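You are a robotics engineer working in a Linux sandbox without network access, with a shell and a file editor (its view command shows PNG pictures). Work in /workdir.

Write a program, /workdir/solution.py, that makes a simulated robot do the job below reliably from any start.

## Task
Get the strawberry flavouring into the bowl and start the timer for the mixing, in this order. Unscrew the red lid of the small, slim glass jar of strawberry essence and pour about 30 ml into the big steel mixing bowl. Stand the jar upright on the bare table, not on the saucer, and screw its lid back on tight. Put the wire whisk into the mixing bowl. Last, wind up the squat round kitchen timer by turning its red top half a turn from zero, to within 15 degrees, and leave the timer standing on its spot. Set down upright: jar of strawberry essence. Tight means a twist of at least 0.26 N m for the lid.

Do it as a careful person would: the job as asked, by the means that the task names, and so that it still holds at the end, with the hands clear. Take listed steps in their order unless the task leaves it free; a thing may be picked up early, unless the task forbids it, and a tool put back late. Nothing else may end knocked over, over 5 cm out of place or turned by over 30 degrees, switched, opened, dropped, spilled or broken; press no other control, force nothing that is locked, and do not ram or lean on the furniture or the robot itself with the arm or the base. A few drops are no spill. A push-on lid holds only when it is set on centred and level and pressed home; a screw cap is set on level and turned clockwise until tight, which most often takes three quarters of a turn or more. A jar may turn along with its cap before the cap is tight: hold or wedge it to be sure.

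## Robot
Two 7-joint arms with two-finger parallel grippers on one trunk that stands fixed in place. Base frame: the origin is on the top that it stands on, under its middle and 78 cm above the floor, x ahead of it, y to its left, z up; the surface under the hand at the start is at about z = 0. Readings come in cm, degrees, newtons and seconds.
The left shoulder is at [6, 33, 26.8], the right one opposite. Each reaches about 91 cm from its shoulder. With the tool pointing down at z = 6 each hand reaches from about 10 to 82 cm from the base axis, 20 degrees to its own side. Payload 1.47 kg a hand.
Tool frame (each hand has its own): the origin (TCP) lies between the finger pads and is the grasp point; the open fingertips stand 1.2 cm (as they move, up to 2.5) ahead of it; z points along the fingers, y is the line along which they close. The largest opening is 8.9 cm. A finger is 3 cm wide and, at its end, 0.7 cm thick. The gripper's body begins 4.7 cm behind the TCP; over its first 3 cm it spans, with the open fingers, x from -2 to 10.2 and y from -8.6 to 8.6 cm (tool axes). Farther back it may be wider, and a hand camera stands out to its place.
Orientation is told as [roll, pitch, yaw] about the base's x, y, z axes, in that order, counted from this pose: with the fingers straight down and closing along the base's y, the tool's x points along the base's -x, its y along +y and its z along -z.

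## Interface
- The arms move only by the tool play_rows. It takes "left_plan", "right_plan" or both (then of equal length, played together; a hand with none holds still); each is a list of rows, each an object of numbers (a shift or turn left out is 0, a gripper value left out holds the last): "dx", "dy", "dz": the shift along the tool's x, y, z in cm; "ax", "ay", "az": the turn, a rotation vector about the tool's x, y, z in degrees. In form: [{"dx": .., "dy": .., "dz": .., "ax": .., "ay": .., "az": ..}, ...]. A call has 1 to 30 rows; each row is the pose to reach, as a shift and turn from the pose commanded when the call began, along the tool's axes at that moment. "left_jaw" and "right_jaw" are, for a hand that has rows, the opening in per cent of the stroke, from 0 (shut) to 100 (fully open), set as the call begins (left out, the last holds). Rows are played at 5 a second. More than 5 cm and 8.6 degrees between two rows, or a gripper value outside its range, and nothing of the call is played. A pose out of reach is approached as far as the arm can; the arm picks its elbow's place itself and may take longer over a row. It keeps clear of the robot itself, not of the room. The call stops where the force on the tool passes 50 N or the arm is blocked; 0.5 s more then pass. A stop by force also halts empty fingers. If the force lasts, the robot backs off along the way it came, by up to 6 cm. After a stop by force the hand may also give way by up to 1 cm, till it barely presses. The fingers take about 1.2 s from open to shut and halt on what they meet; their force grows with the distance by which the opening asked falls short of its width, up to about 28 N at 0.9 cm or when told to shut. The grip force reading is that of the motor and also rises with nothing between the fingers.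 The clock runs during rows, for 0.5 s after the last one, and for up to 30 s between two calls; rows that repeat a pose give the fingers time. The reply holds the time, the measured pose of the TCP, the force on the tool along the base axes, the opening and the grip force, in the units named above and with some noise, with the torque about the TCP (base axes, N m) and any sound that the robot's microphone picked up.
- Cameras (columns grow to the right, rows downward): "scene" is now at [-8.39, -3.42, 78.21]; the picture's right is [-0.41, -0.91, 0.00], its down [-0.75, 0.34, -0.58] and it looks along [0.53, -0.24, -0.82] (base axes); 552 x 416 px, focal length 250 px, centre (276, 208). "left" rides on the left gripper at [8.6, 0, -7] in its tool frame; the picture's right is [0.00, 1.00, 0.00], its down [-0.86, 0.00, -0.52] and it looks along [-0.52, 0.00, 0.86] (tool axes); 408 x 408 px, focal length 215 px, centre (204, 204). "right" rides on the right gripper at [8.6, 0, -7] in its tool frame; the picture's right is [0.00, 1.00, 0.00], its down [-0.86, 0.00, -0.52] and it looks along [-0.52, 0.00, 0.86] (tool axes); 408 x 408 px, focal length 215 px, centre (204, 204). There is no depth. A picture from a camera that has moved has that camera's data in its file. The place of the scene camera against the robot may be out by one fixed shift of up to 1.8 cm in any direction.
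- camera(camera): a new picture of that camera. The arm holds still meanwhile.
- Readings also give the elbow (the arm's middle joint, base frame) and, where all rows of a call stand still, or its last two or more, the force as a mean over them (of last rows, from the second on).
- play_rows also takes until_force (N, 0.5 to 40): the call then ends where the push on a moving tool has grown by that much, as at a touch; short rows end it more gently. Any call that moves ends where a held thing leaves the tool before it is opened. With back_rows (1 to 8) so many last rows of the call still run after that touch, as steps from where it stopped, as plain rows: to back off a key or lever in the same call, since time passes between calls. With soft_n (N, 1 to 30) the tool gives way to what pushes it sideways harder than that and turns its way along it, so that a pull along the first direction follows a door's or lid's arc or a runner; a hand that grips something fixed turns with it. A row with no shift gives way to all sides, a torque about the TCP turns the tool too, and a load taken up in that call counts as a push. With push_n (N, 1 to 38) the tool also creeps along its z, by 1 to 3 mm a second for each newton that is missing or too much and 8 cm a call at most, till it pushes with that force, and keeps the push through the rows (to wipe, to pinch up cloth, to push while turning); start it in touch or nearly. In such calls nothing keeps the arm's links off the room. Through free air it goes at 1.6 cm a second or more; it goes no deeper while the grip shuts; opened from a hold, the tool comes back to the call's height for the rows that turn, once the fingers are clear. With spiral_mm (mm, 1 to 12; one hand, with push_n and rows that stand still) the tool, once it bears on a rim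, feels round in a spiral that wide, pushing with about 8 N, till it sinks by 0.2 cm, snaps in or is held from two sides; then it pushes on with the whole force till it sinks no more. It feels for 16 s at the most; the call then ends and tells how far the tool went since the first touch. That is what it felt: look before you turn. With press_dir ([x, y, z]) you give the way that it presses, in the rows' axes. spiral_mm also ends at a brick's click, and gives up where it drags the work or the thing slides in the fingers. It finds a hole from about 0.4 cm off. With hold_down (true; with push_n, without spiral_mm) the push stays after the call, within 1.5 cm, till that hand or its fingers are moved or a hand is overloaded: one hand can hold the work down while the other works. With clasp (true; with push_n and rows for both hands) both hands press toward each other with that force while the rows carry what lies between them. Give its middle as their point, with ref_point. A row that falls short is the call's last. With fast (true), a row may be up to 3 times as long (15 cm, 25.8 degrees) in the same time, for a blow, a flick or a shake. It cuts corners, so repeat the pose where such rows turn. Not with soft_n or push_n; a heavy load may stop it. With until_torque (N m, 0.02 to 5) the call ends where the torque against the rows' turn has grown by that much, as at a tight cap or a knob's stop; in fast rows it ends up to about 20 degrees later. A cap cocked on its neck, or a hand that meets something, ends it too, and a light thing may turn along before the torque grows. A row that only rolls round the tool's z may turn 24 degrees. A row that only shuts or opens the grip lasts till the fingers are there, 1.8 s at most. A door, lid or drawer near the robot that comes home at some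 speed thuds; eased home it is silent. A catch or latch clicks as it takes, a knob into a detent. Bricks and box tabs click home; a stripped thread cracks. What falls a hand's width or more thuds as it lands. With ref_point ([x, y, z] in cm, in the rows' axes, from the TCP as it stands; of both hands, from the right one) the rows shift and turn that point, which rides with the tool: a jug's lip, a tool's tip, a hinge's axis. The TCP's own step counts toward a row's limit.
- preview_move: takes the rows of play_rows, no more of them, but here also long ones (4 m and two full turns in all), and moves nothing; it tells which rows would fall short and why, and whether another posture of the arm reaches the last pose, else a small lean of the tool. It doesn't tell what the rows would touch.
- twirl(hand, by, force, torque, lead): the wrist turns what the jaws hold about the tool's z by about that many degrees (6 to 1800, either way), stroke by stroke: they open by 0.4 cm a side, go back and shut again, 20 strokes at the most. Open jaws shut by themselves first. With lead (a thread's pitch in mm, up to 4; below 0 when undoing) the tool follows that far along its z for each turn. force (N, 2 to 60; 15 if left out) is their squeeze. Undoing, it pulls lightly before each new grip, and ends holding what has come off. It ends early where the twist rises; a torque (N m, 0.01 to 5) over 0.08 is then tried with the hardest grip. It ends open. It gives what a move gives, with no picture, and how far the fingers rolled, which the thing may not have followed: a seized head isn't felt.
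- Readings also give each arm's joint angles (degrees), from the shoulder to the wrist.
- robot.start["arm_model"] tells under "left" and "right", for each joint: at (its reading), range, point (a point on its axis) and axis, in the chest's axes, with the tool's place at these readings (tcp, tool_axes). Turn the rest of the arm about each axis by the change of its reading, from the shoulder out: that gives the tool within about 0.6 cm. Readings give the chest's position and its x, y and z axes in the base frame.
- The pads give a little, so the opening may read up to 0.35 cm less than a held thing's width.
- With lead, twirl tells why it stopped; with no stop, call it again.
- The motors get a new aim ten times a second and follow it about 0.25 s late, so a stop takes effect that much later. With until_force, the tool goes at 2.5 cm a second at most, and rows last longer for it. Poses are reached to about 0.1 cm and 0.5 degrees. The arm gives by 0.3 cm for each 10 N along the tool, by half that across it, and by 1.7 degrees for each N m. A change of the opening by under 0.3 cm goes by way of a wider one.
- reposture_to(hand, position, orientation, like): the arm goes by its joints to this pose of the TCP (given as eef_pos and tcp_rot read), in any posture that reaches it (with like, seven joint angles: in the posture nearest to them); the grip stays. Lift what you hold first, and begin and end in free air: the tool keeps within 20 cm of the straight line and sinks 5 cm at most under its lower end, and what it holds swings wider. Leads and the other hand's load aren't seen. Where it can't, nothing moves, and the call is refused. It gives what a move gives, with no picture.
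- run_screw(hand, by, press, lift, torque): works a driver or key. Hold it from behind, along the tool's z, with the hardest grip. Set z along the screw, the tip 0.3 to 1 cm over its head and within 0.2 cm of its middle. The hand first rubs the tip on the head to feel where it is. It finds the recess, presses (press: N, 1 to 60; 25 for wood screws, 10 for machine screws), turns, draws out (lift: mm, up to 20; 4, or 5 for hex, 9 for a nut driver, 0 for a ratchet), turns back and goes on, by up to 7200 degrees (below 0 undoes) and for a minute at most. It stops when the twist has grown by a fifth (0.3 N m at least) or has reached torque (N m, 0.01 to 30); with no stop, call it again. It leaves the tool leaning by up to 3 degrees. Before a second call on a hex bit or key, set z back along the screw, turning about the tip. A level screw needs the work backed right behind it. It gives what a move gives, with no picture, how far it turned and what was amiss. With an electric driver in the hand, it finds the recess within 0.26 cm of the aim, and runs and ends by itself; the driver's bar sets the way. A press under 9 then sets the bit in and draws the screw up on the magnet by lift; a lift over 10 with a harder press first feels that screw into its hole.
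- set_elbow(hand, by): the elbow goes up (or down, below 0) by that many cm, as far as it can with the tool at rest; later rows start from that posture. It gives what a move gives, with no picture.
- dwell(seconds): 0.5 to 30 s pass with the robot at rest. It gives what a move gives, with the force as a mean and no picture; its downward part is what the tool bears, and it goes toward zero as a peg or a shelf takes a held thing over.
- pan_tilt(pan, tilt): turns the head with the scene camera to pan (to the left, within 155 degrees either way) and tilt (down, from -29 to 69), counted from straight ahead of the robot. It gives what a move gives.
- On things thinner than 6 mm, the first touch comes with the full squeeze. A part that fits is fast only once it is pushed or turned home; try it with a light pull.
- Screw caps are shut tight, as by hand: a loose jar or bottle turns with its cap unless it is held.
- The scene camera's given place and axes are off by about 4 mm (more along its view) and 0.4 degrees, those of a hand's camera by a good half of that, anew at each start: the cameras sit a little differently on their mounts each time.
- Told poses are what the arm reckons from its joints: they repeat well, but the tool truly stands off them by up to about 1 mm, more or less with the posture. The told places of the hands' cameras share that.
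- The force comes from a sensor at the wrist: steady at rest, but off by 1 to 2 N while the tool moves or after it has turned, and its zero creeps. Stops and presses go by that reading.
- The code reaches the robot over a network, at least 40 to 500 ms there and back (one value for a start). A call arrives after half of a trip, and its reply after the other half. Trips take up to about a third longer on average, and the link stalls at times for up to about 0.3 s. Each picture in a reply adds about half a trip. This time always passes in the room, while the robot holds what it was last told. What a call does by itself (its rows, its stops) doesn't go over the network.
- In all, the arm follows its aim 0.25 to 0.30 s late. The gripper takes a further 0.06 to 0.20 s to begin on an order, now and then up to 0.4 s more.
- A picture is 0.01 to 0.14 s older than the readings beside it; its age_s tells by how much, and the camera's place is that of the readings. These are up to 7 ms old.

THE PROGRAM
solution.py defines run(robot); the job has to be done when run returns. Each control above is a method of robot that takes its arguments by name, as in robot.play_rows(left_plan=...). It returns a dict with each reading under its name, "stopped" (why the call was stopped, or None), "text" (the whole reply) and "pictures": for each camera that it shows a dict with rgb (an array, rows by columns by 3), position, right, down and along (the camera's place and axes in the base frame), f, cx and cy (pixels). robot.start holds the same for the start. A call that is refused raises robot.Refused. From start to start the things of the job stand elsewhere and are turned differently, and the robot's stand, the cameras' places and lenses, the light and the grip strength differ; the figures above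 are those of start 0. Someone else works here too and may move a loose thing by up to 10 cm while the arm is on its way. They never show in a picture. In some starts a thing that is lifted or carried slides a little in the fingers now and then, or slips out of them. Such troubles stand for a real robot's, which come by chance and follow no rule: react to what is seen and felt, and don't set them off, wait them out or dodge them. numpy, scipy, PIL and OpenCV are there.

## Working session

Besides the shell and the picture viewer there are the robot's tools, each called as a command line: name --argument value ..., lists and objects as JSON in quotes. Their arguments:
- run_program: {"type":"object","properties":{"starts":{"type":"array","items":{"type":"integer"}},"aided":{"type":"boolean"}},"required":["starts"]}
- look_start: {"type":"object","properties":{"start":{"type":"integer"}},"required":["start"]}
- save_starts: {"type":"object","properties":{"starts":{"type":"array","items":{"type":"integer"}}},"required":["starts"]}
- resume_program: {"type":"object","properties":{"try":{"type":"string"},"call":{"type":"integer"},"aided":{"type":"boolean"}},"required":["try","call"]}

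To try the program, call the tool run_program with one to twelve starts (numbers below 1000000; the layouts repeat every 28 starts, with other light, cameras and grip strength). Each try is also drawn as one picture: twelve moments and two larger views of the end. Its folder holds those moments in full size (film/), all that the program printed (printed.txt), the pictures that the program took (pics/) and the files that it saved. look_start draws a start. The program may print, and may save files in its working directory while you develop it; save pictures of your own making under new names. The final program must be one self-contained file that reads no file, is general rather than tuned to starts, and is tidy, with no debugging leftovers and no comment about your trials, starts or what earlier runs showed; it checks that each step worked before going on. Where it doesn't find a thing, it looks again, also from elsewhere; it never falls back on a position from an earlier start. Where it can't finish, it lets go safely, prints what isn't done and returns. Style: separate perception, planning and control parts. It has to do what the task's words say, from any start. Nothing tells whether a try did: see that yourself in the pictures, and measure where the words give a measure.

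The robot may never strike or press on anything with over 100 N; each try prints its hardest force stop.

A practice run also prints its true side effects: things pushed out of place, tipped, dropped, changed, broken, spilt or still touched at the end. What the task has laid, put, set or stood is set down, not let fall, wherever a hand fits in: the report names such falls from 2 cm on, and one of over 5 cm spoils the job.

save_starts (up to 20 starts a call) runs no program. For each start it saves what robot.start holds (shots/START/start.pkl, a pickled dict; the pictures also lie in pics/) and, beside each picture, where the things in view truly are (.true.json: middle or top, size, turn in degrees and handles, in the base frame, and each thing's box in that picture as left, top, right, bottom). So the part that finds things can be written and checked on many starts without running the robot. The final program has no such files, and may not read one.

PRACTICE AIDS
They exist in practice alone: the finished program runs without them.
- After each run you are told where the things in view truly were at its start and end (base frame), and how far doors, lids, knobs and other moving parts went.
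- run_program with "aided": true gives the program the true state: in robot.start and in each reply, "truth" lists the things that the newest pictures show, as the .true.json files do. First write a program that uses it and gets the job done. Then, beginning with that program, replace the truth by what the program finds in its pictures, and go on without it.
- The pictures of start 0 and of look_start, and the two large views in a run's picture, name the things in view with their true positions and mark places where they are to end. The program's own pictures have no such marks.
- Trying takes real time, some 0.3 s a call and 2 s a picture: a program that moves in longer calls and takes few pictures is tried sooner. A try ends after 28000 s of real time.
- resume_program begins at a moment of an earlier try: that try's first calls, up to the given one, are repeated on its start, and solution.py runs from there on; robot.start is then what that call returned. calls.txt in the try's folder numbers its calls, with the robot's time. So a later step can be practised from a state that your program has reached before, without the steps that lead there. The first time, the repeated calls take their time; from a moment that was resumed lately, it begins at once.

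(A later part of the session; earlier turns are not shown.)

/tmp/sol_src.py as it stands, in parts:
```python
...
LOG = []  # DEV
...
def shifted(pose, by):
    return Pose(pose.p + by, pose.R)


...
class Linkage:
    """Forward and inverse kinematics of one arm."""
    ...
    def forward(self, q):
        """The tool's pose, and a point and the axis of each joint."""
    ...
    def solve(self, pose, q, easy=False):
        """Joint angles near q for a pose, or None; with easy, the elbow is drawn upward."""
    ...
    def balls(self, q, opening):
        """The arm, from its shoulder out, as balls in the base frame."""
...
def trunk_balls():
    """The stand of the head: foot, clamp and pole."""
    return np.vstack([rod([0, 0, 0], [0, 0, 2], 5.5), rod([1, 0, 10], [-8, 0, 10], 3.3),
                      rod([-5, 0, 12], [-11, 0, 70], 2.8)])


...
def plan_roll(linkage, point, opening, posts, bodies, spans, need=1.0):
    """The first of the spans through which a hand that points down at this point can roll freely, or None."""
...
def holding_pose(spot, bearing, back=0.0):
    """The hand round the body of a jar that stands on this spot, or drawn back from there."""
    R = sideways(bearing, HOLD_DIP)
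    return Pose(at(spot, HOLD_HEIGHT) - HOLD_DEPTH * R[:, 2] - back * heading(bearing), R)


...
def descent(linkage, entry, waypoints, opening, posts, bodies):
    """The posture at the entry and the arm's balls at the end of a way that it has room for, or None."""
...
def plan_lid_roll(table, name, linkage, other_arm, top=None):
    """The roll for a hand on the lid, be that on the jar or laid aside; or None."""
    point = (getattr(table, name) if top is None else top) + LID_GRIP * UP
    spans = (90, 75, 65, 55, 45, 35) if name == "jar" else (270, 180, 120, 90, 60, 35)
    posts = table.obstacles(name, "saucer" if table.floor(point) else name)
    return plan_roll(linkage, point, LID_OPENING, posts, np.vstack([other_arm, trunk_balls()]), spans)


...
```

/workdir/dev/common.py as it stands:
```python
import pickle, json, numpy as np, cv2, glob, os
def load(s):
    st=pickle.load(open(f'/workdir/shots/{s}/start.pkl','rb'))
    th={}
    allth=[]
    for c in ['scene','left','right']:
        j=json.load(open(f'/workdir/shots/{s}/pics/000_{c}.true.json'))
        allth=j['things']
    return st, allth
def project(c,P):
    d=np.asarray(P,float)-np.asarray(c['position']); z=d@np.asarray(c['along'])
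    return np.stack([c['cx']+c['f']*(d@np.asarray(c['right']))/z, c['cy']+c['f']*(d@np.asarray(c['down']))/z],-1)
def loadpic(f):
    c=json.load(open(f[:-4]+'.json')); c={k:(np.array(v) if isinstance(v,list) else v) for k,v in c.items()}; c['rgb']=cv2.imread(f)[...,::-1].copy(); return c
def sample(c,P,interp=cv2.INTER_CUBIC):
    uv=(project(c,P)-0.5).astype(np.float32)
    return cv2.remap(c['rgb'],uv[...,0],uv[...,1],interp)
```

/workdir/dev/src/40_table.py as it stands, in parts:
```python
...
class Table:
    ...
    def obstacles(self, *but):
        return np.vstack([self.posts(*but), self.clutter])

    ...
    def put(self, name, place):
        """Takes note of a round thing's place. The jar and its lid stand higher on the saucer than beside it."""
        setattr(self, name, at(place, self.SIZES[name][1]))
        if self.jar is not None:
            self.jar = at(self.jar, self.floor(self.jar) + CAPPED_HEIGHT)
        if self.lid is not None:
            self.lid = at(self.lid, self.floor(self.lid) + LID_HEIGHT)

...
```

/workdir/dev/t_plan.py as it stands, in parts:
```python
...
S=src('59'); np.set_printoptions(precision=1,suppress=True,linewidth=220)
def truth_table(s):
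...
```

```bash
cd /workdir/dev; cat src/20_body.py src/40_table.py src/60_arm.py
```

```text
# ---------------------------------------------------------------- models: the robot's body

HANDS = ("left", "right")
FULL_OPENING = 8.88
JOINT_MARGIN = np.array([8, 8, 8, 2, 8, 8, 8])


def finger_reach(opening):
    """How far the fingertips stand ahead of the TCP."""
    return float(np.interp(opening, [2.2, 4.4, 6.2, FULL_OPENING], [2.5, 2.38, 2.05, 1.2]))


def hand_balls(opening):
    """The hand as balls (x, y, z, radius) in the tool frame."""
    tip, half = finger_reach(opening), opening / 2
    balls = [(8.85, 0, -7.5, 1.8), (6, 0, -9, 1.3), (0, 0, -7, 2.6)]
    for s in (-1, 1):
        balls += [(x, s * (half + 0.45), tip - z, 0.8) for x in (-0.8, 0.8) for z in (0.7, 2, 3.3)]
        balls += [(0, s * (half + 1.3), tip - 4.7, 1.5), (0, s * (half + 2.6), -4.6, 1.6),
                  (0, s * 3.2, -7, 2.6), (0, s * 1.5, -10, 3.7)]
    balls += [(0, 0, -z, 4.3) for z in range(13, 27, 3)]
    return np.array(balls, float)


def placed(balls, pose):
    return np.column_stack([balls[:, :3] @ pose.R.T + pose.p, balls[:, 3]])


def rod(a, b, radius):
    n = 2 + int(norm(np.subtract(b, a)) / (0.6 * radius))
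    return np.column_stack([np.linspace(a, b, n), np.full(n, radius)])


def ball_gap(a, b):
    return (norm(a[:, None, :3] - b[None, :, :3], axis=-1) - a[:, None, 3] - b[None, :, 3]).min()


def post(place, radius, height):
    """An upright cylinder that stands on the table."""
    return [place[0], place[1], radius, height]


def post_gap(balls, posts):
    aside = norm(balls[:, None, :2] - posts[:, :2], axis=-1) - posts[:, 2]
    above = balls[:, None, 2] - posts[:, 3]
    outside = np.hypot(np.maximum(aside, 0), np.maximum(above, 0)) + np.minimum(np.maximum(aside, above), 0)
    return (outside - balls[:, 3:]).min(initial=99.0)


class Linkage:
    """Forward and inverse kinematics of one arm."""

    def __init__(self, start, hand):
        model, chest = start["arm_model"][hand], np.array(start["chest position"], float)
        self.told = np.array(model["at"], float)
        self.low, self.high = np.array(model["range"], float).T
        self.points = np.array(model["point"], float) + chest
        self.axes = np.array(model["axis"], float)
        self.axes /= norm(self.axes, axis=1)[:, None]
        self.skews = [np.cross(np.eye(3), axis) for axis in self.axes]
        u, _, v = np.linalg.svd(np.array(model["tool_axes"], float).T)
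        self.tool = Pose(np.array(model["tcp"], float) + chest, u @ v)
        self.shoulder = self.points[0]
        self.sense = -np.sign(self.axes[6] @ self.tool.R[:, 2])

    def yaw(self, pose, q):
        """The yaw of a hand that points down, counted on with the last joint so that it does not wrap."""
        near = azimuth(pose.p - self.shoulder) + 180 + self.sense * q[6]
        return near + wrap(azimuth(pose.R[:, 1]) - 90 - near)

    def forward(self, q):
        """The tool's pose, and a point and the axis of each joint."""
        R, t, points, axes = np.eye(3), np.zeros(3), np.empty((7, 3)), np.empty((7, 3))
        for i, (a, k) in enumerate(zip(np.radians(q - self.told), self.skews)):
            points[i], axes[i] = R @ self.points[i] + t, R @ self.axes[i]
            R = R + R @ k @ (math.sin(a) * np.eye(3) + (1 - math.cos(a)) * k)
            t = points[i] - R @ self.points[i]
        return Pose(R @ self.tool.p + t, R @ self.tool.R), points, axes

    def solve(self, pose, q, easy=False):
        """Joint angles near q for a pose, or None; with easy, the elbow is drawn upward."""
        q = np.array(q, float)
        for k in range(45):
            tool, points, axes = self.forward(q)
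            error = np.r_[pose.p - tool.p, 20 * np.radians(rotvec(pose.R @ tool.R.T))]
            size, easing = norm(error), easy and k < 15
            if size < 0.05 and not easing:
                return q
            J = np.vstack([np.cross(axes, tool.p - points).T, 20 * axes.T])
            inverse = J.T @ np.linalg.inv(J @ J.T + np.eye(6))
            step = np.degrees(inverse @ error) * min(1.0, 10 / max(size, 1e-9))
            if easing:
                step -= (np.eye(7) - inverse @ J)[:, 2] * 0.6 * q[2]
            q = np.clip(q + step, self.low + JOINT_MARGIN, self.high - JOINT_MARGIN)
        return None

    def follow(self, poses, q):
        """Joint angles along a path, or None where the arm cannot keep to it."""
        track = []
        for pose in poses:
            onward = self.solve(pose, q)
            if onward is None or np.abs(onward - q).max() > 50:
                return None
            track.append(q := onward)
        return track

    def postures(self, pose):
        """Elbow-up postures for a pose, those with the most play in the wrist first."""
        reach = pose.p - 25 * pose.R[:, 2] - self.shoulder
        swing = azimuth(reach) * self.axes[0, 2]
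        across = np.cross(heading(azimuth(reach)), pose.R[:, 2])[2] * self.axes[0, 2]
        found = []
        for roll in (-120, 0, 120):
            q = self.solve(pose, [swing, 0, 0, 120, 90 * across, 65, roll], easy=True)
            sound = q is not None and abs(q[2]) < 45 and q[5] > 10 and abs(q[0] - swing) < 60
            if sound and all(np.abs(q - other).max() > 30 for other in found):
                found.append(q)
        return sorted(found, key=lambda q: abs(q[4]) + abs(q[6]))

    def balls(self, q, opening):
        """The arm, from its shoulder out, as balls in the base frame."""
        tool, points, axes = self.forward(q)
        shoulder, upper, elbow, wrist = points[1:5]
        forearm = wrist + axes[4] * ((elbow - wrist) @ axes[4])
        back, halfway = tool.p - 25 * tool.R[:, 2], 0.45 * (upper - shoulder)
        hump, knee = shoulder + 7 * axes[1], elbow - 7 * axes[3]
        return np.vstack([
            placed(hand_balls(opening), tool), rod(back, wrist, 4.6),
            rod(back - 3 * axes[5], wrist - 5 * axes[5], 4.2), rod(wrist, forearm, 5.0),
            rod(forearm, knee, 5.2), rod(knee, elbow, 5.2), rod(upper, shoulder + halfway, 5.4),
            rod(hump + halfway, hump, 5.0), rod(hump, shoulder, 5.6), rod(shoulder, at(shoulder, 2), 5.6)])


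def trunk_balls():
    """The stand of the head: foot, clamp and pole."""
    return np.vstack([rod([0, 0, 0], [0, 0, 2], 5.5), rod([1, 0, 10], [-8, 0, 10], 3.3),
                      rod([-5, 0, 12], [-11, 0, 70], 2.8)])




def whisk_balls(middle, axis):
    along = np.linspace(-WHISK_HANDLE / 2, WHISK_TIP - HEAD_RADIUS, 18)
    radius = np.interp(along, [WHISK_HANDLE / 2, WHISK_TIP - 6], [HANDLE_RADIUS, HEAD_RADIUS])
    return np.column_stack([middle + along[:, None] * axis, radius])


class Table:
    """Where the things were last seen: the middles of their tops and rims, and the whisk's line.

    The lid has a place of its own only while it is laid aside. A toppled jar is told by its middle and bearing.
    """

    SIZES = {"timer": (TIMER_RADIUS, TIMER_HEIGHT), "jar": (JAR_RADIUS, CAPPED_HEIGHT + SAUCER_FLOOR),
             "lid": (LID_RADIUS, LID_HEIGHT), "saucer": (SAUCER_RADIUS, SAUCER_RIM),
             "bowl": (BOWL_RADIUS, BOWL_HEIGHT)}

    def __init__(self):
        self.timer = self.jar = self.lid = self.saucer = self.bowl = self.whisk = self.toppled = None
        self.clutter = np.zeros((0, 4))

    def missing(self):
        return [name for name in ("timer", "jar", "saucer", "bowl", "whisk") if getattr(self, name) is None]

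    def posts(self, *but):
        """The known things as posts, all but the named ones."""
        posts = [post(getattr(self, name), *size) for name, size in self.SIZES.items()
                 if name not in but and getattr(self, name) is not None]
        if "whisk" not in but and self.whisk is not None:
            posts += [post(ball, ball[3], ball[2] + ball[3]) for ball in whisk_balls(*self.whisk)]
        return np.array(posts).reshape(-1, 4)

    def obstacles(self, *but):
        return np.vstack([self.posts(*but), self.clutter])

    def reaches(self, place):
        """Whether the table is known to reach this far ahead. Past the things on it there may be a wall."""
        return self.whisk is None or place[0] < max(x + radius for x, _, radius, _ in self.posts())

    def put(self, name, place):
        """Takes note of a round thing's place. The jar and its lid stand higher on the saucer than beside it."""
        setattr(self, name, at(place, self.SIZES[name][1]))
        if self.jar is not None:
            self.jar = at(self.jar, self.floor(self.jar) + CAPPED_HEIGHT)
        if self.lid is not None:
            self.lid = at(self.lid, self.floor(self.lid) + LID_HEIGHT)

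    def floor(self, place):
        """The height at which a small thing stands at this place."""
        return SAUCER_FLOOR * (self.saucer is not None and gap(place, self.saucer) < SAUCER_RADIUS - JAR_RADIUS)

    def find(self, name, views, near, reach=NEAR):
        """The place of a round thing in the views, or None. Things that it could be taken for are masked."""
        (radius, height), limits = self.SIZES[name], around(near, reach)
        if name in ("bowl", "saucer"):
            return find_rim([view.without(self.posts(name)) for view in views], height, radius, limits, near)
        views = [view.without(self.posts(name, "saucer", "bowl", "whisk")) for view in views]
        taken = self.obstacles(name, "saucer", "whisk")
        if name == "timer":
            return find_red_top(views, height - 0.6, radius - 0.1, limits, taken, 0.45)
        return find_red_top(views, height if near is None else near[2], LID_RADIUS, limits, taken, 0.33)

    def spot(self, name, views, reach=NEAR):
        """Looks for a thing in the views, within reach of its last place if it has one; tells whether it was seen."""
        if name == "whisk":
            views = [view.without(self.posts(name, "saucer")) for view in views]
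            found = find_whisk(views) if reach > NEAR else fit_whisk(views[0], *self.whisk)
            if found is None or not self.reaches(found[0]):
                return False
            self.whisk = found[0], tilted(found[1], -WHISK_PITCH)
            return True
        if name == "saucer":
            found = None if self.jar is None else self.find(name, views, self.jar)
        else:
            found = self.find(name, views, getattr(self, name), reach)
        if found is not None:
            self.put(name, found)
        return found is not None

    def spot_toppled(self, views, reach=NEAR):
        """Tells whether the views show the shut jar on its side. It lies higher across the saucer than beside it."""
        views = [view.without(self.posts("jar", "saucer", "bowl", "whisk")) for view in views]
        if reach > NEAR:
            found = find_lying_jar(views, at(self.jar, JAR_RADIUS + 0.4), reach, range(0, 360, 12))
        else:
            found = find_lying_jar(views, self.toppled[0], reach, self.toppled[1] + np.arange(-48, 49, 12))
        self.toppled = None
        if found is not None and self.reaches(found[0]):
            self.toppled = at(found[0], JAR_RADIUS + 0.85 * (gap(found[0], self.saucer) < SAUCER_RADIUS)), found[1]
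        return self.toppled is not None

    def refresh(self, views, *names):
        """Takes note of things that have been moved. One that is not seen is taken to be where it was."""
        for name in names:
            found = self.find(name, views, getattr(self, name))
            if found is not None and gap(found, getattr(self, name)) > 3.0:
                note("MOVED", name, found)  # DEV
                self.put(name, found)
# ---------------------------------------------------------------- control: arms


class Arm:
    """One arm. Poses are absolute; aim is the pose that was last commanded, load the width of what is held."""

    def __init__(self, rig, hand):
        self.rig, self.hand = rig, hand
        self.linkage = Linkage(rig.robot.start, hand)
        self.aim, self.load = self.pose, 0.0

    @property
    def other(self):
        return next(arm for arm in self.rig.arms.values() if arm is not self)

    @property
    def pose(self):
        return pose_in(self.rig.reading, self.hand)

    @property
    def joints(self):
        return np.array(self.rig.reading[self.hand + "_joint angles"], float)

    @property
    def yaw(self):
        return self.linkage.yaw(self.pose, self.joints)

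    @property
    def opening(self):
        return self.rig.reading[self.hand + "_gripper_width"]

    @property
    def force(self):
        """The force on the tool, as a mean where the call gives one."""
        reading = self.rig.reading
        return np.array(reading.get(self.hand + "_mean force") or reading[self.hand + "_wrist_force"], float)

    @property
    def twist(self):
        """Counter-clockwise torque on the tool about the vertical."""
        return self.rig.reading[self.hand + "_moment"][2]

    def balls(self):
        return self.linkage.balls(self.joints, self.opening)

    def off(self, pose):
        """How far the tool is from a pose, in cm and degrees."""
        now = self.pose
        return norm(now.p - pose.p), norm(rotvec(now.R.T @ pose.R))

    def play(self, poses, opening=None, **options):
        """Plays the poses as rows and tells why they were stopped, or None."""
        options = {name: value for name, value in options.items() if value is not None}
        hand, other = hand_balls(self.opening), self.other.balls()
        if min(ball_gap(placed(hand, pose), other) for pose in poses) < -0.5:
            return "the other arm is in the way"
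        if opening is not None:
            self.load = 0.0
            options[self.hand + "_jaw"] = min(100.0, 100.0 * opening / FULL_OPENING)
        for first in range(0, len(poses), 30):
            part, (p, R) = poses[first:first + 30], self.aim
            rows = [dict(zip(("dx", "dy", "dz", "ax", "ay", "az"),
                             np.r_[R.T @ (pose.p - p), rotvec(R.T @ pose.R)].tolist())) for pose in part]
            stopped = self.rig.call("play_rows", **{self.hand + "_plan": rows}, **options)
            if self.opening < self.load / 2 or self.load and "left the tool" in (stopped or ""):
                self.set_fingers(self.load + 1.2)
                raise Slipped(f"the {self.hand} hand lost what it held")
            if stopped:
                return stopped
            self.aim = part[-1]
            distance, angle = self.off(self.aim)
            if distance > 1.2 or angle > 4:
                self.aim = self.pose
                return f"{distance:.1f} cm and {angle:.0f} degrees short"
        return None

    def attempt(self, *waypoints, step=3.0, angle=7.0, rest=0, **options):
        poses = between(self.aim, waypoints, step, angle)
        return self.play(poses + poses[-1:] * rest, **options)

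    def move(self, *waypoints, **options):
        stopped = self.attempt(*waypoints, **options)
        if stopped:
            raise Trouble(f"the {self.hand} hand did not get to its place ({stopped})")

    def swivel(self, yaw, point):
        """Rolls the open hand, which points down, to a yaw, and then sets it at the point."""
        by = yaw - self.linkage.yaw(self.aim, self.joints)
        spins = np.linspace(0, by, 1 + math.ceil(abs(by) / 20))
        poses = [Pose(self.aim.p, self.aim.R @ turn(-spin * UP)) for spin in spins]
        stopped = self.play(poses[1:] + between(poses[-1], [Pose(point, downward(yaw))] * 2, 2, 7))
        if stopped:
            raise Trouble(f"the {self.hand} hand could not roll ({stopped})")

    def press(self, force):
        """Bears down with this force on what the fingers hold, and gives way to the sides."""
        slack = self.force
        for _ in range(4):
            excess = self.force - slack - force * UP
            if norm(excess) > 1.5:
                self.move(shifted(self.aim, np.clip(excess * (0.025, 0.025, 0.04), -0.4, 0.4)), rest=2)

    def feel_down(self, depth, force=3.0):
        """Sinks by up to depth cm and tells whether it touched."""
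        return self.attempt(shifted(self.aim, -depth * UP), step=0.2, until_force=force) is not None

    def feel_round(self, width):
        """Presses what the hand holds into a fit that is up to width cm off."""
        self.play([self.aim] * 2, push_n=8, spiral_mm=10 * width)
        self.aim = self.pose

    def set_fingers(self, opening):
        self.play([self.aim], opening=opening)

    def grip(self, width):
        """Shuts the fingers and tells whether a thing of this width is between them."""
        self.set_fingers(0.0)
        self.load = width if self.holds(width) else 0.0
        return self.holds(width)

    def holds(self, width):
        return width - 0.45 < self.opening < width + 0.3

    def hover(self):
        """Goes straight up, clear of the things."""
        if self.aim.p[2] < HOVER_HEIGHT - 0.5:
            self.move(Pose(at(self.aim.p, HOVER_HEIGHT), self.aim.R))

    def rise(self):
        """Goes up to the travelling height, drawing in where the reach asks for it."""
        self.hover()
        if self.aim.p[2] < TRAVEL_HEIGHT - 2:
            self.move(doorway(self.linkage, self.aim), step=4.0)

    def fly(self, pose, posture=None, opening=FULL_OPENING):
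        """Takes the hand over everything on the table to a pose above it. With no opening, the grip stays."""
        entry = doorway(self.linkage, pose)
        if posture is None:
            posture = next(iter(self.linkage.postures(entry)), None)
        if posture is None:
            raise Trouble(f"the {self.hand} arm cannot reach {np.round(pose.p)}")
        self.rise()
        like = self.linkage.solve(entry, posture)
        self.reposture(entry, posture if like is None else like)
        self.move(pose, step=4.0, rest=1, opening=opening, until_force=15 if pose.p[2] < entry.p[2] - 2 else None)

    def reposture(self, pose, like):
        angles = Rotation.from_matrix(pose.R @ FINGERS_DOWN).as_euler("xyz", degrees=True)
        stopped = self.rig.call("reposture_to", hand=self.hand, position=pose.p.tolist(),
                                orientation=angles.tolist(), like=like.tolist())
        self.aim = self.pose
        if stopped:
            raise Trouble(f"the {self.hand} arm was stopped on its way ({stopped})")

    def let_go(self):
        """Sets down what the hand still holds, opens the fingers and rises."""
        if self.load:
            self.feel_down(self.aim.p[2])
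        self.set_fingers(self.opening + 3)
        self.rise()

    def park(self):
        if np.abs(self.joints - PARKED).max() > 10:
            self.rise()
            self.reposture(self.linkage.forward(PARKED)[0], PARKED)

    def look(self):
        """The view from this hand. The other arm is left in it, as it may be behind what is looked at."""
        return self.rig.look(self.hand, [self])


class Rig:
    """The robot with its newest reading."""

    def __init__(self, robot):
        self.robot, self.reading = robot, robot.start
        self.arms = {hand: Arm(self, hand) for hand in HANDS}

    def call(self, name, **arguments):
        try:
            self.reading = getattr(self.robot, name)(**arguments)
        except self.robot.Refused as refusal:
            raise Trouble(f"{name} was refused ({refusal})") from refusal
        if self.reading["stopped"]:
            for arm in self.arms.values():
                arm.aim = arm.pose
        return self.reading["stopped"]

    def look(self, camera, hiding=None):
        picture = self.robot.camera(camera=camera)["pictures"][camera]
        return View(picture, np.vstack([arm.balls() for arm in hiding or self.arms.values()]))
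```

```bash
cd /workdir; cat runs/028_start150/log.txt | cut -c1-220 | tail -40; cat dev/t_plan.py; cat dev/ds.py
```

```text
  . fit top [ 34.6  -22.15  11.  ] -0.10 0.01 43
  . centred jar [ 34.96 -22.4   11.  ] [ 0.43 -0.08  0.  ]
21 38.6 play  R [34.85,-22.38,14.69] [0.1,-0.2,155.3] w6.19 g0.0 F[0.1,0.3,-0.7] M[-0.05,0.01,0.01] q[2,-27,18,156,10,51,36]
22 pic right
  . fit top [ 34.56 -22.09  11.  ] -0.10 0.02 43
  . residual 0.07
23 41.1 play {'until_force': 6} R [34.89,-22.44,11.73] [0.1,-0.1,155.3] w6.19 g0.1 F[-0.03,0.18,0.09] M[-0.02,0.0,0.0] q[2,-23,19,158,10,44,37]
24 pic right
25 pic scene
  . rim 7.50 [ 35.6  -22.05   2.  ] 0.45 0.20
  . red top 5.30 [35.75 -2.5   5.3 ] 0.71
  . rim 12.90 [ 59.2 -14.6  12.5] 0.36 0.17
  . roll [17.   5.  11.3] 75 371.34 1.34
  . hold [17.  5.  0.] -170 0 75.00 3.07
26 44.2 play {'right_jaw': 0.0} R [34.89,-22.44,11.74] [0.1,-0.1,155.3] w3.92 g27.2 F[-0.13,0.09,0.25] M[-0.02,-0.03,-0.01] q[2,-23,19,158,10,44,37]
27 51.0 play  R [20.7,-0.87,12.55] [0.1,-0.2,155.3] w3.92 g26.7 F[-0.1,-0.1,-1.9] M[0.03,-0.02,0.0] q[17,-20,49,149,20,47,74]
28 53.3 play  R [16.89,4.94,12.53] [0.1,-0.1,155.3] w3.92 g27.4 F[0.0,0.0,-1.9] M[0.02,-0.01,0.0] q[14,-10,60,141,13,45,89]
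29 55.8 play {'until_force': 3.0} R [16.86,4.94,11.16] [0.1,-0.2,155.3] w3.92 g26.8 F[0.0,0.0,-2.0] M[-0.01,0.01,0.01] q[13,-7,61,142,10,42,91]
    STOP stopped in row 9 (right hand): the force on the tool changed by as much as was asked; the commanded pose now lies on the row's line, as far along as t
30 57.1 play {'right_jaw': 69.82} R [16.86,4.95,11.17] [0.1,-0.1,155.3] w6.19 g0.1 F[-0.02,-0.03,-0.45] M[-0.02,0.01,-0.01] q[13,-7,61,142,10,42,91]
31 58.6 play  R [16.92,4.93,20.98] [0.0,-0.2,155.2] w6.19 g0.0 F[-0.1,0.3,0.1] M[-0.06,-0.02,-0.01] q[19,-21,51,133,19,62,83]
32 60.1 play  R [16.94,4.99,33.98] [0.0,-0.1,155.2] w6.19 g0.0 F[0.0,0.2,0.0] M[-0.04,-0.01,0.0] q[19,-24,44,115,17,84,83]
33 62.8 repo  R [39.71,-36.76,37.19] [0.2,-0.2,-179.1] w6.19 g0.0 F[-0.1,0.2,0.3] M[-0.04,-0.01,0.0] q[76,-53,-46,115,-37,105,33]
34 67.1 repo  L [20.72,5.65,34.01] [0.3,77.9,10.1] w8.88 g0.0 F[0.1,0.1,0.0] M[0.0,0.0,0.0] q[33,5,-6,116,46,125,-141]
35 71.1 play {'until_force': 15, 'left_jaw': 81.08} L [20.7,5.69,26.15] [0.4,78.0,10.7] w7.2 g0.0 F[-0.1,-0.2,-0.1] M[0.0,0.0,-0.01] q[33,11,-5,121,43,116,-150]
36 73.0 play  L [20.68,5.63,14.15] [0.3,78.0,10.6] w7.2 g0.1 F[0.0,-0.1,0.0] M[0.01,0.01,-0.01] q[33,25,-3,123,41,104,-160]
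37 pic left
  . fit top [16.42  4.68 10.4 ] -0.10 0.01 43
38 77.7 play {'until_force': 8} L [20.71,5.68,5.17] [0.3,78.0,10.6] w7.2 g0.0 F[0.1,0.0,0.2] M[0.01,-0.01,0.01] q[34,39,-4,119,41,96,-167]
39 pic left
  . fit top [16.36  4.67 10.4 ] -0.07 0.01 43
40 80.3 play {'until_force': 8} L [17.79,5.14,5.12] [0.3,78.0,10.6] w7.2 g0.0 F[-0.01,-0.12,-0.06] M[0.0,-0.01,-0.01] q[36,36,-3,124,43,93,-168]
41 82.6 play {'left_jaw': 0.0} L [17.78,5.07,5.15] [0.2,78.0,10.4] w4.2 g27.0 F[0.04,-0.13,0.15] M[0.0,0.01,-0.03] q[36,36,-3,124,43,93,-168]
  . TROUBLE no room to turn the lid
42 84.1 play {'right_jaw': 100.0} R [39.71,-36.77,37.16] [0.2,-0.1,-179.2] w8.88 g0.1 F[-0.03,0.12,-0.09] M[-0.03,0.0,-0.01] q[76,-53,-46,115,-37,105,33]
43 85.2 play {'until_force': 3.0} L [17.78,5.07,5.15] [0.1,78.0,10.4] w4.2 g27.3 F[0.1,0.2,0.5] M[-0.02,-0.01,0.02] q[36,36,-2,124,43,93,-168]
    STOP stopped in row 2 (left hand): the force on the tool changed by as much as was asked; the commanded pose now lies on the row's line, as far along as th
44 86.7 play {'left_jaw': 81.08} L [17.78,5.07,5.14] [0.2,78.0,10.4] w7.25 g0.1 F[0.11,0.08,0.07] M[0.0,0.01,0.01] q[36,36,-2,124,43,93,-168]
45 88.6 play  L [17.73,5.12,20.96] [0.3,77.8,10.6] w7.25 g0.1 F[-0.1,0.1,0.2] M[0.0,-0.04,0.02] q[33,12,-1,128,43,108,-154]
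46 90.1 play  L [17.77,5.12,34.02] [0.3,77.7,10.6] w7.25 g0.1 F[0.3,-0.1,0.4] M[0.02,-0.06,-0.03] q[31,0,-1,122,48,122,-140]
import sys,time; sys.path.insert(0,'/workdir/dev')
from ds import *
S=src('59'); np.set_printoptions(precision=1,suppress=True,linewidth=220)
def truth_table(s):
    st,th=load(s); T={}
    for c in ['scene','left','right']:
        for t in json.load(open(f'/workdir/shots/{s}/pics/000_{c}.true.json'))['things']:
            if t['name']!='lid': T[t['name']]=t
    tb=S.Table(); c=lambda n:np.array(T[n]['centre'])
    tb.put('saucer',c('jar of strawberry essence')); tb.put('jar',tb.saucer); tb.put('bowl',c('steel mixing bowl')); tb.put('timer',c('dial'))
    wc=c('whisk'); tb.whisk=S.at(wc-[8,.2,0],1.4),S.tilted(0,-S.WHISK_PITCH)
    sv=wc+[-13.8,15.2,0]; tip=wc+[-33,3,0]
    tb.clutter=np.array([S.post(sv,11.5,6)]+[S.post(p,r,6) for p,r in zip(np.linspace(sv,tip,12),np.linspace(6,2.5,12))]+[S.post(wc+[12,-7,0],5,6),S.post(tb.jar+[10,-15,0],8,6)])
    return st,tb,np.array([S.post(wc+[15.5,5.8,0],3.8,27.7)])
def check(s,tb,st,bottle):
    L={h:S.Linkage(st,h) for h in S.HANDS}; t0=time.time(); S.LOG.clear()
    out=[s,'jar',tb.jar[:2],'tm',tb.timer[:2],'bowl',tb.bowl[:2]]
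    for a,b in (('right','left'),('left','right')):
        r=S.plan_lid_roll(tb,'jar',L[a],S.parked_balls(L[b]))
        if r and S.gap(tb.jar,L[a].shoulder)>21: out+=['mover',a[0]]; break
    else: out+=['NO MOVER']
    h=S.plan_hold(tb,L['left'],L['right']); t1=time.time()
    if h is None: return out+['NO HOLD']
    out+=['S',h.spot[:2],h.bearing,'room %.1f'%S.holding_room(h.spot,h.bearing,tb.obstacles('jar')),'carry %.1f'%S.carrying_way(tb.jar,h.spot,tb.posts('jar'))[:,2].max()]
    tb.put('jar',h.spot); pose=S.holding_pose(h.spot,h.bearing); q=L['left'].solve(pose,h.posture); lb=L['left'].balls(q,4.3)
    out+=['park %.1f'%S.ball_gap(lb,S.parked_balls(L['right']))]
    roll=S.plan_lid_roll(tb,'jar',L['right'],lb); out+=['roll %.0f'%(roll.first-roll.last)]
    st_=S.Pose(tb.jar+(S.LID_GRIP+S.LID_LIFT)*S.UP,S.downward(roll.first)); r=S.plan_lid_spot(tb,L['right'],st_,L['right'].solve(st_,roll.posture),lb); out+=['lid',('saucer' if tb.floor(r[-1].p) else r[-1].p[:2]) if r else 'NONE']
    if r:
        tb.put('lid',r[-1].p); r2=S.plan_lid_roll(tb,'lid',L['right'],lb); y=np.clip(roll.first,r2.last,r2.first); y2=np.clip(y,roll.last,roll.first)
        way=S.sweeping(S.at(tb.lid,16.05),y,S.at(tb.jar,16.05),y2); q0=np.array(r2.posture); q0[6]+=L['right'].sense*(y-r2.first)
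        tr=L['right'].follow(S.between(way[0],way,3,7),L['right'].solve(way[0],q0)); out+=['span %.0f back %s'%(r2.first-r2.last, tr and '%.1f'%min(S.ball_gap(L['right'].balls(x,4),np.vstack([lb,S.trunk_balls()])) for x in tr))]
    w=S.watching_pose(L['right'],tb.bowl); ps=L['right'].postures(w)
    if not ps: return out+['NO WATCH']
    wb=L['right'].balls(ps[0],8.88); out+=['wgap %.1f'%S.ball_gap(wb,lb)]
    up=S.shifted(pose,S.JAR_LIFT*S.UP); qu=L['left'].solve(up,q); b=S.plan_pour(tb,L['left'],up,qu,wb); out+=['pour',b]
    if b is not None:
        tr=L['left'].follow(S.between(up,S.pouring_poses(tb.bowl,b,(0,35,70,87)),6,15),qu); bodies=np.vstack([L['left'].balls(x,4.3) for x in [q,qu]+tr[::2]])
        out+=['bottle %.1f w %.1f'%(S.post_gap(bodies,bottle),S.ball_gap(bodies,wb))]
    tb.lid=None
    t2=time.time(); w=S.plan_whisk(tb,L); t3=time.time(); out+=['whisk',w and (w.hand[0],w.dip,round(w.bearing)),S.LOG[-1][12:]]
    if w: tb.whisk=S.whisk_in_bowl(tb.bowl,w.bearing)
    t=S.plan_timer(tb,L); out+=['timer',t and (t[0][0],round(t[1].first-t[1].last)),S.LOG[-1].split()[-1],np.diff([t0,t1,t2,t3,time.time()]).round()]
    return out
if __name__=='__main__':
  for s in map(int,sys.argv[1:]):
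    st,tb,bottle=truth_table(s); print(*check(s,tb,st,bottle),flush=True)
import sys,glob,json,os,pickle,numpy as np,cv2
sys.path.insert(0,'/workdir/dev')
from common import load,loadpic
def src(upto='99'):
    g={}
    code=''.join(open(f).read() for f in sorted(glob.glob('/workdir/dev/src/*.py')) if os.path.basename(f)[:2]<=upto)
    open('/tmp/sol_src.py','w').write(code)
    sys.path.insert(0,'/tmp'); import importlib, sol_src; return importlib.reload(sol_src)
def shots(d):
    """list of (tag, cam, picture, state), truth dict for a try folder with index.json"""
    idx=json.load(open(d+'/index.json')); s=int(d.split('start')[-1])
    fs=[f for f in sorted(glob.glob(d+'/pics/*.png')) if not os.path.basename(f).startswith('000')]
    T={}
    out=[]
    for e,f in zip(idx,fs):
        assert e['cam'] in f
        for t in e['truth'] or []:
            if t['name']!='lid' or abs(t['centre'][2]-10.1)<.3 and t['size'][0]>3.8 and t['centre'][1]<5: T[t['name']]=t
        out.append((e['tag'],e['cam'],loadpic(f),e['state']))
    return out,T
```

```bash
cd /workdir/dev; export OMP_NUM_THREADS=1; head -30 ../runs/028_start150/log.txt | cut -c1-200; ls ../runs/028_start150 ../shots | head -80 | tr '\n' ' '; cat > t150.py <<'E'
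from t_plan import *
st,tb,bottle=truth_table(150%28)
L={h:S.Linkage(st,h) for h in S.HANDS}
print(L['left'].shoulder,L['right'].shoulder, tb.timer, tb.jar)
tb.put('timer',np.array([35.75,-2.5,5.3])); tb.put('saucer',np.array([35.6,-22.05,2]))
spot=np.array([17.,5,0]); b=-170
back=S.holding_pose(spot,b,S.HOLD_BACK)
way=S.descent(L['left'],S.shifted(back,S.HOVER_HEIGHT*S.UP),[back,S.holding_pose(spot,b)],2*S.JAR_RADIUS,tb.obstacles('jar'),S.trunk_balls())
q=L['left'].solve(S.holding_pose(spot,b),way[0]); print('planned q',q)
tb.put('jar',spot)
S.LOG.clear()
print(S.plan_lid_roll(tb,'jar',L['right'],way[1]),S.LOG)
qa=np.array([36,36,-3,124,43,93,-168.])
print(L['left'].forward(qa)[0].p, S.holding_pose(spot,b).p)
qa=L['left'].solve(S.holding_pose(spot,b),qa); print(qa)
for need in (1,0.5,0,-1):
    S.LOG.clear()
    print(need,S.plan_roll(L['right'],tb.jar+S.LID_GRIP*S.UP,S.LID_OPENING,tb.obstacles('jar'),np.vstack([L['left'].balls(qa,4.2),S.trunk_balls()]),(90,75,65,55,45,35),need),S.LOG)
E
python t150.py
```

```text
  . STEP find the things
1 1.9 repo  L [21.94,19.98,37.98] [-0.1,-0.1,-0.1] w8.88 g0.0 F[-0.1,-0.2,0.0] M[0.02,-0.02,0.0] q[40,-51,0,132,0,100,-140]
2 3.0 play {'left_jaw': 100.0} L [22.11,20.02,38.02] [0.0,-0.1,-0.1] w8.88 g0.0 F[-0.1,-0.1,0.1] M[0.02,-0.02,0.0] q[40,-51,-1,131,0,100,-140]
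3 4.6 repo  R [21.94,-20.07,37.99] [0.1,-0.1,0.0] w8.88 g0.1 F[0.1,0.0,-0.2] M[0.0,0.02,0.0] q[40,-51,0,132,0,100,-140]
4 5.7 play {'right_jaw': 100.0} R [22.02,-19.93,38.0] [0.1,0.0,0.1] w8.88 g0.1 F[0.1,-0.1,0.0] M[0.01,0.02,0.0] q[40,-51,0,131,0,100,-140]
5 pic left
6 pic right
7 pic scene
8 10.3 repo  L [52.01,13.98,37.97] [-0.1,8.0,170.2] w8.88 g0.0 F[0.0,-0.1,0.2] M[0.04,-0.03,0.01] q[21,-2,2,96,-2,78,14]
9 11.4 play {'left_jaw': 100.0} L [51.98,14.0,38.08] [-0.1,8.0,169.6] w8.88 g0.2 F[0.3,0.0,0.2] M[0.02,0.01,0.0] q[21,-2,2,96,-2,78,13]
10 15.2 repo  R [54.03,-18.06,37.99] [-0.1,7.8,-169.8] w8.88 g0.0 F[-0.2,1.1,-4.1] M[-0.15,-0.12,0.0] q[18,-1,0,95,-1,78,8]
11 16.4 play {'right_jaw': 100.0} R [53.95,-17.9,38.01] [0.2,8.3,-170.2] w8.88 g0.1 F[-0.1,1.3,-4.4] M[-0.18,-0.1,0.01] q[18,-1,0,96,-1,78,9]
12 pic left
13 pic right
  . red top 5.30 [35.75 -2.75  5.3 ] 0.79
  . red top 11.00 [ 35.   -22.25  11.  ] 0.60
  . rim 7.50 [ 35.5  -22.15   2.  ] 0.55 0.31
  . rim 12.90 [ 58.9 -14.5  12.5] 0.49 0.16
  . whisk [51.9  12.95  1.4 ] 0 1.41
  . STEP unscrew the lid
  . roll [ 35.   -22.25  11.9 ] 90 200.20 5.89
14 24.9 repo  L [39.78,36.73,37.19] [-0.4,0.1,179.3] w8.88 g0.0 F[0.1,-0.2,0.5] M[0.05,0.0,0.0] q[76,-53,-46,115,-37,105,33]
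15 26.8 repo  R [34.95,-22.3,33.98] [0.2,0.3,-114.9] w8.88 g0.0 F[-0.1,1.0,-3.5] M[-0.15,-0.01,0.02] q[20,-33,0,129,0,84,-45]
16 33.0 play {'until_force': 15, 'right_jaw': 69.82} R [34.94,-22.22,21.03] [-0.3,-0.4,-114.9] w6.19 g0.1 F[-0.1,0.1,0.0] M[-0.01,-0.01,0.0] q[20,-31,0,148,0,63,-45]
17 34.0 play  R [34.95,-22.22,21.05] [-0.3,-0.3,-114.9] w6.19 g0.0 F[-0.07,-0.08,0.07] M[-0.01,-0.02,0.0] q[20,-31,0,148,0,63,-45]
18 pic right
  . fit top [ 34.71 -22.75  11.  ] -0.07 0.01 43
19 36.4 play  R [34.99,-22.23,21.05] [0.1,-0.1,155.2] w6.19 g0.0 F[-0.1,0.07,-0.77] M[-0.03,-0.02,0.01] q[2,-32,16,148,10,64,36]
20 pic right
  . fit top [ 34.6  -22.15  11.  ] -0.10 0.01 43
../runs/028_start150: calls.txt film film.png index.json log.txt pics printed.txt solution.py  ../shots: 0 1 10 11 12 13 14 15 16 17 18 19 2 20 21 22 23 24 25 26 27 28 29 3 30 31 32 33 34 35 36 37 38 39 4 5 6 7 8 9 [ 6.  33.  26.8] [  6.  -33.   26.8] [35.6 -2.8  5.9] [ 35.  -22.5  11. ]
planned q [  31.2   36.5    2.2  124.1   41.5   91.6 -166. ]
Roll(first=np.float64(413.8297418516206), last=np.float64(323.8297418516206), posture=array([  73.8,  -12.9,    0.1,  133.7,    0. ,   59.2, -160. ])) ['roll [17.   5.  11.3] 90 368.83 1.00']
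[18.1  5.3  5.2] [17.8  5.1  5.2]
[  34.6   36.6   -1.2  123.9   42.7   92.8 -167. ]
1 None []
0.5 Roll(first=np.float64(238.82974185162064), last=np.float64(148.82974185162064), posture=array([ 73.8, -12.9,   0.1, 133.7,   0. ,  59.2,  15. ])) ['roll [17.   5.  11.3] 90 193.83 0.68']
0 Roll(first=np.float64(238.82974185162064), last=np.float64(148.82974185162064), posture=array([ 73.8, -12.9,   0.1, 133.7,   0. ,  59.2,  15. ])) ['roll [17.   5.  11.3] 90 193.83 0.68']
-1 Roll(first=np.float64(238.82974185162064), last=np.float64(148.82974185162064), posture=array([ 73.8, -12.9,   0.1, 133.7,   0. ,  59.2,  15. ])) ['roll [17.   5.  11.3] 90 193.83 0.68']
```

```bash
cd /workdir; for d in runs/02[3568]_start*; do s=${d##*start}; grep -B1 '  \. hold ' $d/log.txt 2>/dev/null | head -2 | tr '\n' ' ' | sed "s/^/L$((s%28)) $s /" | tr -s ' '; grep -A60 '  \. hold ' $d/log.txt 2>/dev/null | grep '\. roll' | head -1 | tr -s ' '; done | sort -V | cut -c1-170
```

```text
L0 112 . roll [27.5 -4. 11.3] 55 365.93 1.21 . hold [27.5 -4. 0. ] -160 3 55.00 3.68  . roll [27.5 -4. 11.3] 55 365.93 1.22
L0 140 . roll [27.5 -4. 11.3] 55 365.89 1.20 . hold [27.5 -4. 0. ] -160 1 55.00 3.68  . roll [27.5 -4. 11.3] 55 365.89 1.27
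L1 113 . roll [23. -4. 11.3] 55 372.07 1.04 . hold [23. -4. 0.] -150 1 55.00 3.92  . roll [23. -4. 11.3] 55 372.07 1.06
L2 114 . roll [14. -4. 11.3] 65 381.92 1.26 . hold [14. -4. 0.] -150 1 65.00 1.01  . roll [14. -4. 11.3] 65 381.92 1.17
L3 115 . roll [32. -2.5 11.3] 55 362.03 1.03 . hold [32. -2.5 0. ] -160 0 55.00 3.52  . roll [32. -2.5 11.3] 45 367.03 1.46
L4 116 . roll [27.5 -7. 11.3] 55 362.85 1.07 . hold [27.5 -7. 0. ] -160 20 55.00 4.77  . roll [27.5 -7. 11.3] 55 362.85 1.03
L5 117 . roll [21.5 -5.5 11.3] 55 372.99 1.08 . hold [21.5 -5.5 0. ] -150 0 55.00 4.05  . roll [21.5 -5.5 11.3] 55 372.99 1.14
L6 118 . roll [32. -2.5 11.3] 55 362.04 1.03 . hold [32. -2.5 0. ] -160 5 55.00 4.20  . roll [32. -2.5 11.3] 55 362.04 1.01
L6 146 . roll [32. -2.5 11.3] 55 362.05 1.03 . hold [32. -2.5 0. ] -160 5 55.00 4.17  . roll [32. -2.5 11.3] 55 362.05 1.10
L7 119 . roll [26. -8.5 11.3] 55 363.13 1.08 . hold [26. -8.5 0. ] -160 3 55.00 4.19  . roll [26. -8.5 11.3] 55 363.13 1.19
L7 147 . roll [27.5 -8.5 11.3] 55 361.16 1.01 . hold [27.5 -8.5 0. ] -160 5 55.00 3.75  . roll [27.5 -8.5 11.3] 45 366.16 1.44
L8 120 . roll [ 36.5 -13. 11.3] 55 85.72 1.15 . hold [ 36.5 -13. 0. ] -110 14 55.00 1.09  . roll [ 36.5 -13. 11.3] 55 85.72 1.14
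L8 148 . roll [32. -8.5 11.3] 35 365.71 1.19 . hold [ 35. -11.5 0. ] -120 20 35.00 1.91  . roll [ 35. -11.5 11.3] 45 83.97 1.10
L9 121 . roll [24.5 -7. 11.3] 55 366.96 1.26 . hold [24.5 -7. 0. ] -160 4 55.00 3.84  . roll [24.5 -7. 11.3] 55 366.96 1.28
L9 149 . roll [24.5 -7. 11.3] 55 366.97 1.26 . hold [24.5 -7. 0. ] -160 3 55.00 3.62  . roll [24.5 -7. 11.3] 55 366.97 1.33
L10 122 . roll [14. 0.5 11.3] 75 379.05 1.37 . hold [14. 0.5 0. ] -160 0 75.00 3.46  . roll [14. 0.5 11.3] 75 379.05 1.34
L10 150 . roll [17. 5. 11.3] 75 371.34 1.34 . hold [17. 5. 0.] -170 0 75.00 3.07 L11 151 . roll [ 38. -13. 11.3] 55 84.49 1.20 . hold [ 38. -13. 0.] -110 7 55.00 2.64  . 
L11 123 . roll [ 35. -14.5 11.3] 55 84.98 1.17 . hold [ 35. -14.5 0. ] -110 3 55.00 2.81  . roll [ 30.44 -11.77 11.3 ] 90 220.88 7.14
L12 124 . roll [24.5 2. 11.3] 75 354.65 1.13 . hold [24.5 2. 0. ] -180 14 75.00 2.63  . roll [24.5 2. 11.3] 75 359.65 1.24
L12 152 . roll [35. -4. 11.3] 35 367.49 1.29 . hold [33.5 -1. 0. ] -150 15 45.00 0.93 L13 153 . roll [ 47. -13. 11.3] 65 83.46 1.01 . hold [ 47. -13. 0.] -110 19 65.00 1.
L13 125 . roll [ 45.5 -10. 11.3] 45 77.69 1.28 . hold [ 45.5 -11.5 0. ] -120 20 45.00 2.63  . roll [ 45.5 -11.5 11.3] 45 76.04 1.47
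L14 126 . roll [14. -2.5 11.3] 75 377.70 1.30 . hold [14. -2.5 0. ] -160 0 75.00 3.61  . roll [14. -2.5 11.3] 75 377.70 1.27
L14 154 . roll [14. -2.5 11.3] 75 377.67 1.29 . hold [14. -2.5 0. ] -160 0 75.00 3.66  . roll [14. -2.5 11.3] 75 377.67 1.29
L15 127 . roll [35. -4. 11.3] 35 367.50 1.29 . hold [35. -4. 0.] -150 34 35.00 1.01  . roll [35. -4. 11.3] 35 367.50 1.33
L15 155 . roll [ 33.5 -14.5 11.3] 45 81.37 1.10 . hold [ 33.5 -14.5 0. ] -120 20 45.00 1.31  . roll [ 33.5 -14.5 11.3] 35 76.37 1.46
L16 100 . roll [18.5 -4. 11.3] 65 374.08 1.37 . hold [18.5 -4. 0. ] -160 0 65.00 3.77  . roll [18.5 -4. 11.3] 65 374.08 1.46
L16 128 . roll [18.5 -4. 11.3] 75 369.11 1.37 . hold [18.5 -4. 0. ] -170 0 75.00 3.76  . roll [18.5 -4. 11.3] 75 369.11 1.39
L16 156 . roll [18.5 -4. 11.3] 65 374.03 1.36 . hold [18.5 -4. 0. ] -160 0 65.00 3.54  . roll [18.5 -4. 11.3] 65 374.03 1.24
L17 101 . roll [ 39.5 -14.5 11.3] 55 81.42 1.34 . hold [ 39.5 -14.5 0. ] -110 0 55.00 2.82  . roll [ 39.5 -14.5 11.3] 55 81.42 1.25
L17 129 . roll [ 38. -16. 11.3] 55 80.46 1.38 . hold [ 38. -16. 0.] -110 0 55.00 2.98  . roll [ 38. -16. 11.3] 55 80.46 1.36
L17 157 . roll [ 39.5 -16. 11.3] 65 84.42 1.44 . hold [ 39.5 -16. 0. ] -100 0 65.00 3.12  . roll [ 39.5 -16. 11.3] 65 84.42 1.48
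L18 102 . roll [14. -2.5 11.3] 75 377.69 1.29 . hold [14. -2.5 0. ] -160 0 75.00 3.90  . roll [14. -2.5 11.3] 75 377.69 1.34
L18 130 . roll [14. -2.5 11.3] 75 377.70 1.30 . hold [14. -2.5 0. ] -160 0 75.00 3.90  . roll [14. -2.5 11.3] 75 377.70 1.28
L19 103 . roll [24.5 -7. 11.3] 65 361.95 1.26 . hold [24.5 -7. 0. ] -170 0 65.00 4.01  . roll [24.5 -7. 11.3] 65 361.95 1.24
L19 131 . roll [24.5 -7. 11.3] 65 361.92 1.26 . hold [24.5 -7. 0. ] -170 5 65.00 4.35  . roll [24.5 -7. 11.3] 65 361.92 1.20
L20 104 . roll [18.5 0.5 11.3] 90 359.51 1.03 . hold [18.5 0.5 0. ] -180 0 90.00 3.52  . roll [18.5 0.5 11.3] 90 359.51 1.18
L20 132 . roll [17. -4. 11.3] 75 371.59 1.33 . hold [17. -4. 0.] -170 0 75.00 3.68  . roll [17. -4. 11.3] 75 371.59 1.22
L21 105 . roll [47. -7. 11.3] 55 84.89 1.17 . hold [47. -7. 0.] -110 0 55.00 2.25  . roll [47. -7. 11.3] 55 84.89 1.20
L21 133 . roll [45.5 -8.5 11.3] 55 84.29 1.20 . hold [45.5 -8.5 0. ] -110 0 55.00 2.90  . roll [45.5 -8.5 11.3] 55 84.29 1.17
L22 106 . roll [30.5 -4. 11.3] 55 362.33 1.05 . hold [30.5 -4. 0. ] -160 2 55.00 3.82  . roll [30.5 -4. 11.3] 55 362.33 1.06
L23 107 . roll [23. -4. 11.3] 55 372.02 1.02 . hold [23. -4. 0.] -150 1 55.00 3.71  . roll [25. -8.5 11.3] 90 232.03 6.97
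L24 108 . roll [23. -5.5 11.3] 55 370.69 1.45 . hold [23. -5.5 0. ] -160 1 55.00 4.25  . roll [23. -5.5 11.3] 65 365.69 1.01
L25 109 . roll [24.5 -1. 11.3] 65 367.43 1.05 . hold [24.5 -1. 0. ] -160 1 65.00 3.51  . roll [66.75 41.75 11.3 ] 90 188.33 2.97
L25 137 . roll [24.5 0.5 11.3] 65 368.56 1.09 . hold [24.5 0.5 0. ] -160 1 65.00 4.24  . roll [24.5 0.5 11.3] 65 368.56 1.07
L26 110 . roll [14. -4. 11.3] 75 376.96 1.26 . hold [14. -4. 0.] -160 0 75.00 3.81  . roll [14. -4. 11.3] 75 376.96 1.19
L27 111 . roll [35. -5.5 11.3] 35 366.03 1.23 . hold [ 39.5 -11.5 0. ] -120 20 45.00 2.94  . roll [ 39.5 -11.5 11.3] 45 80.24 1.16
```

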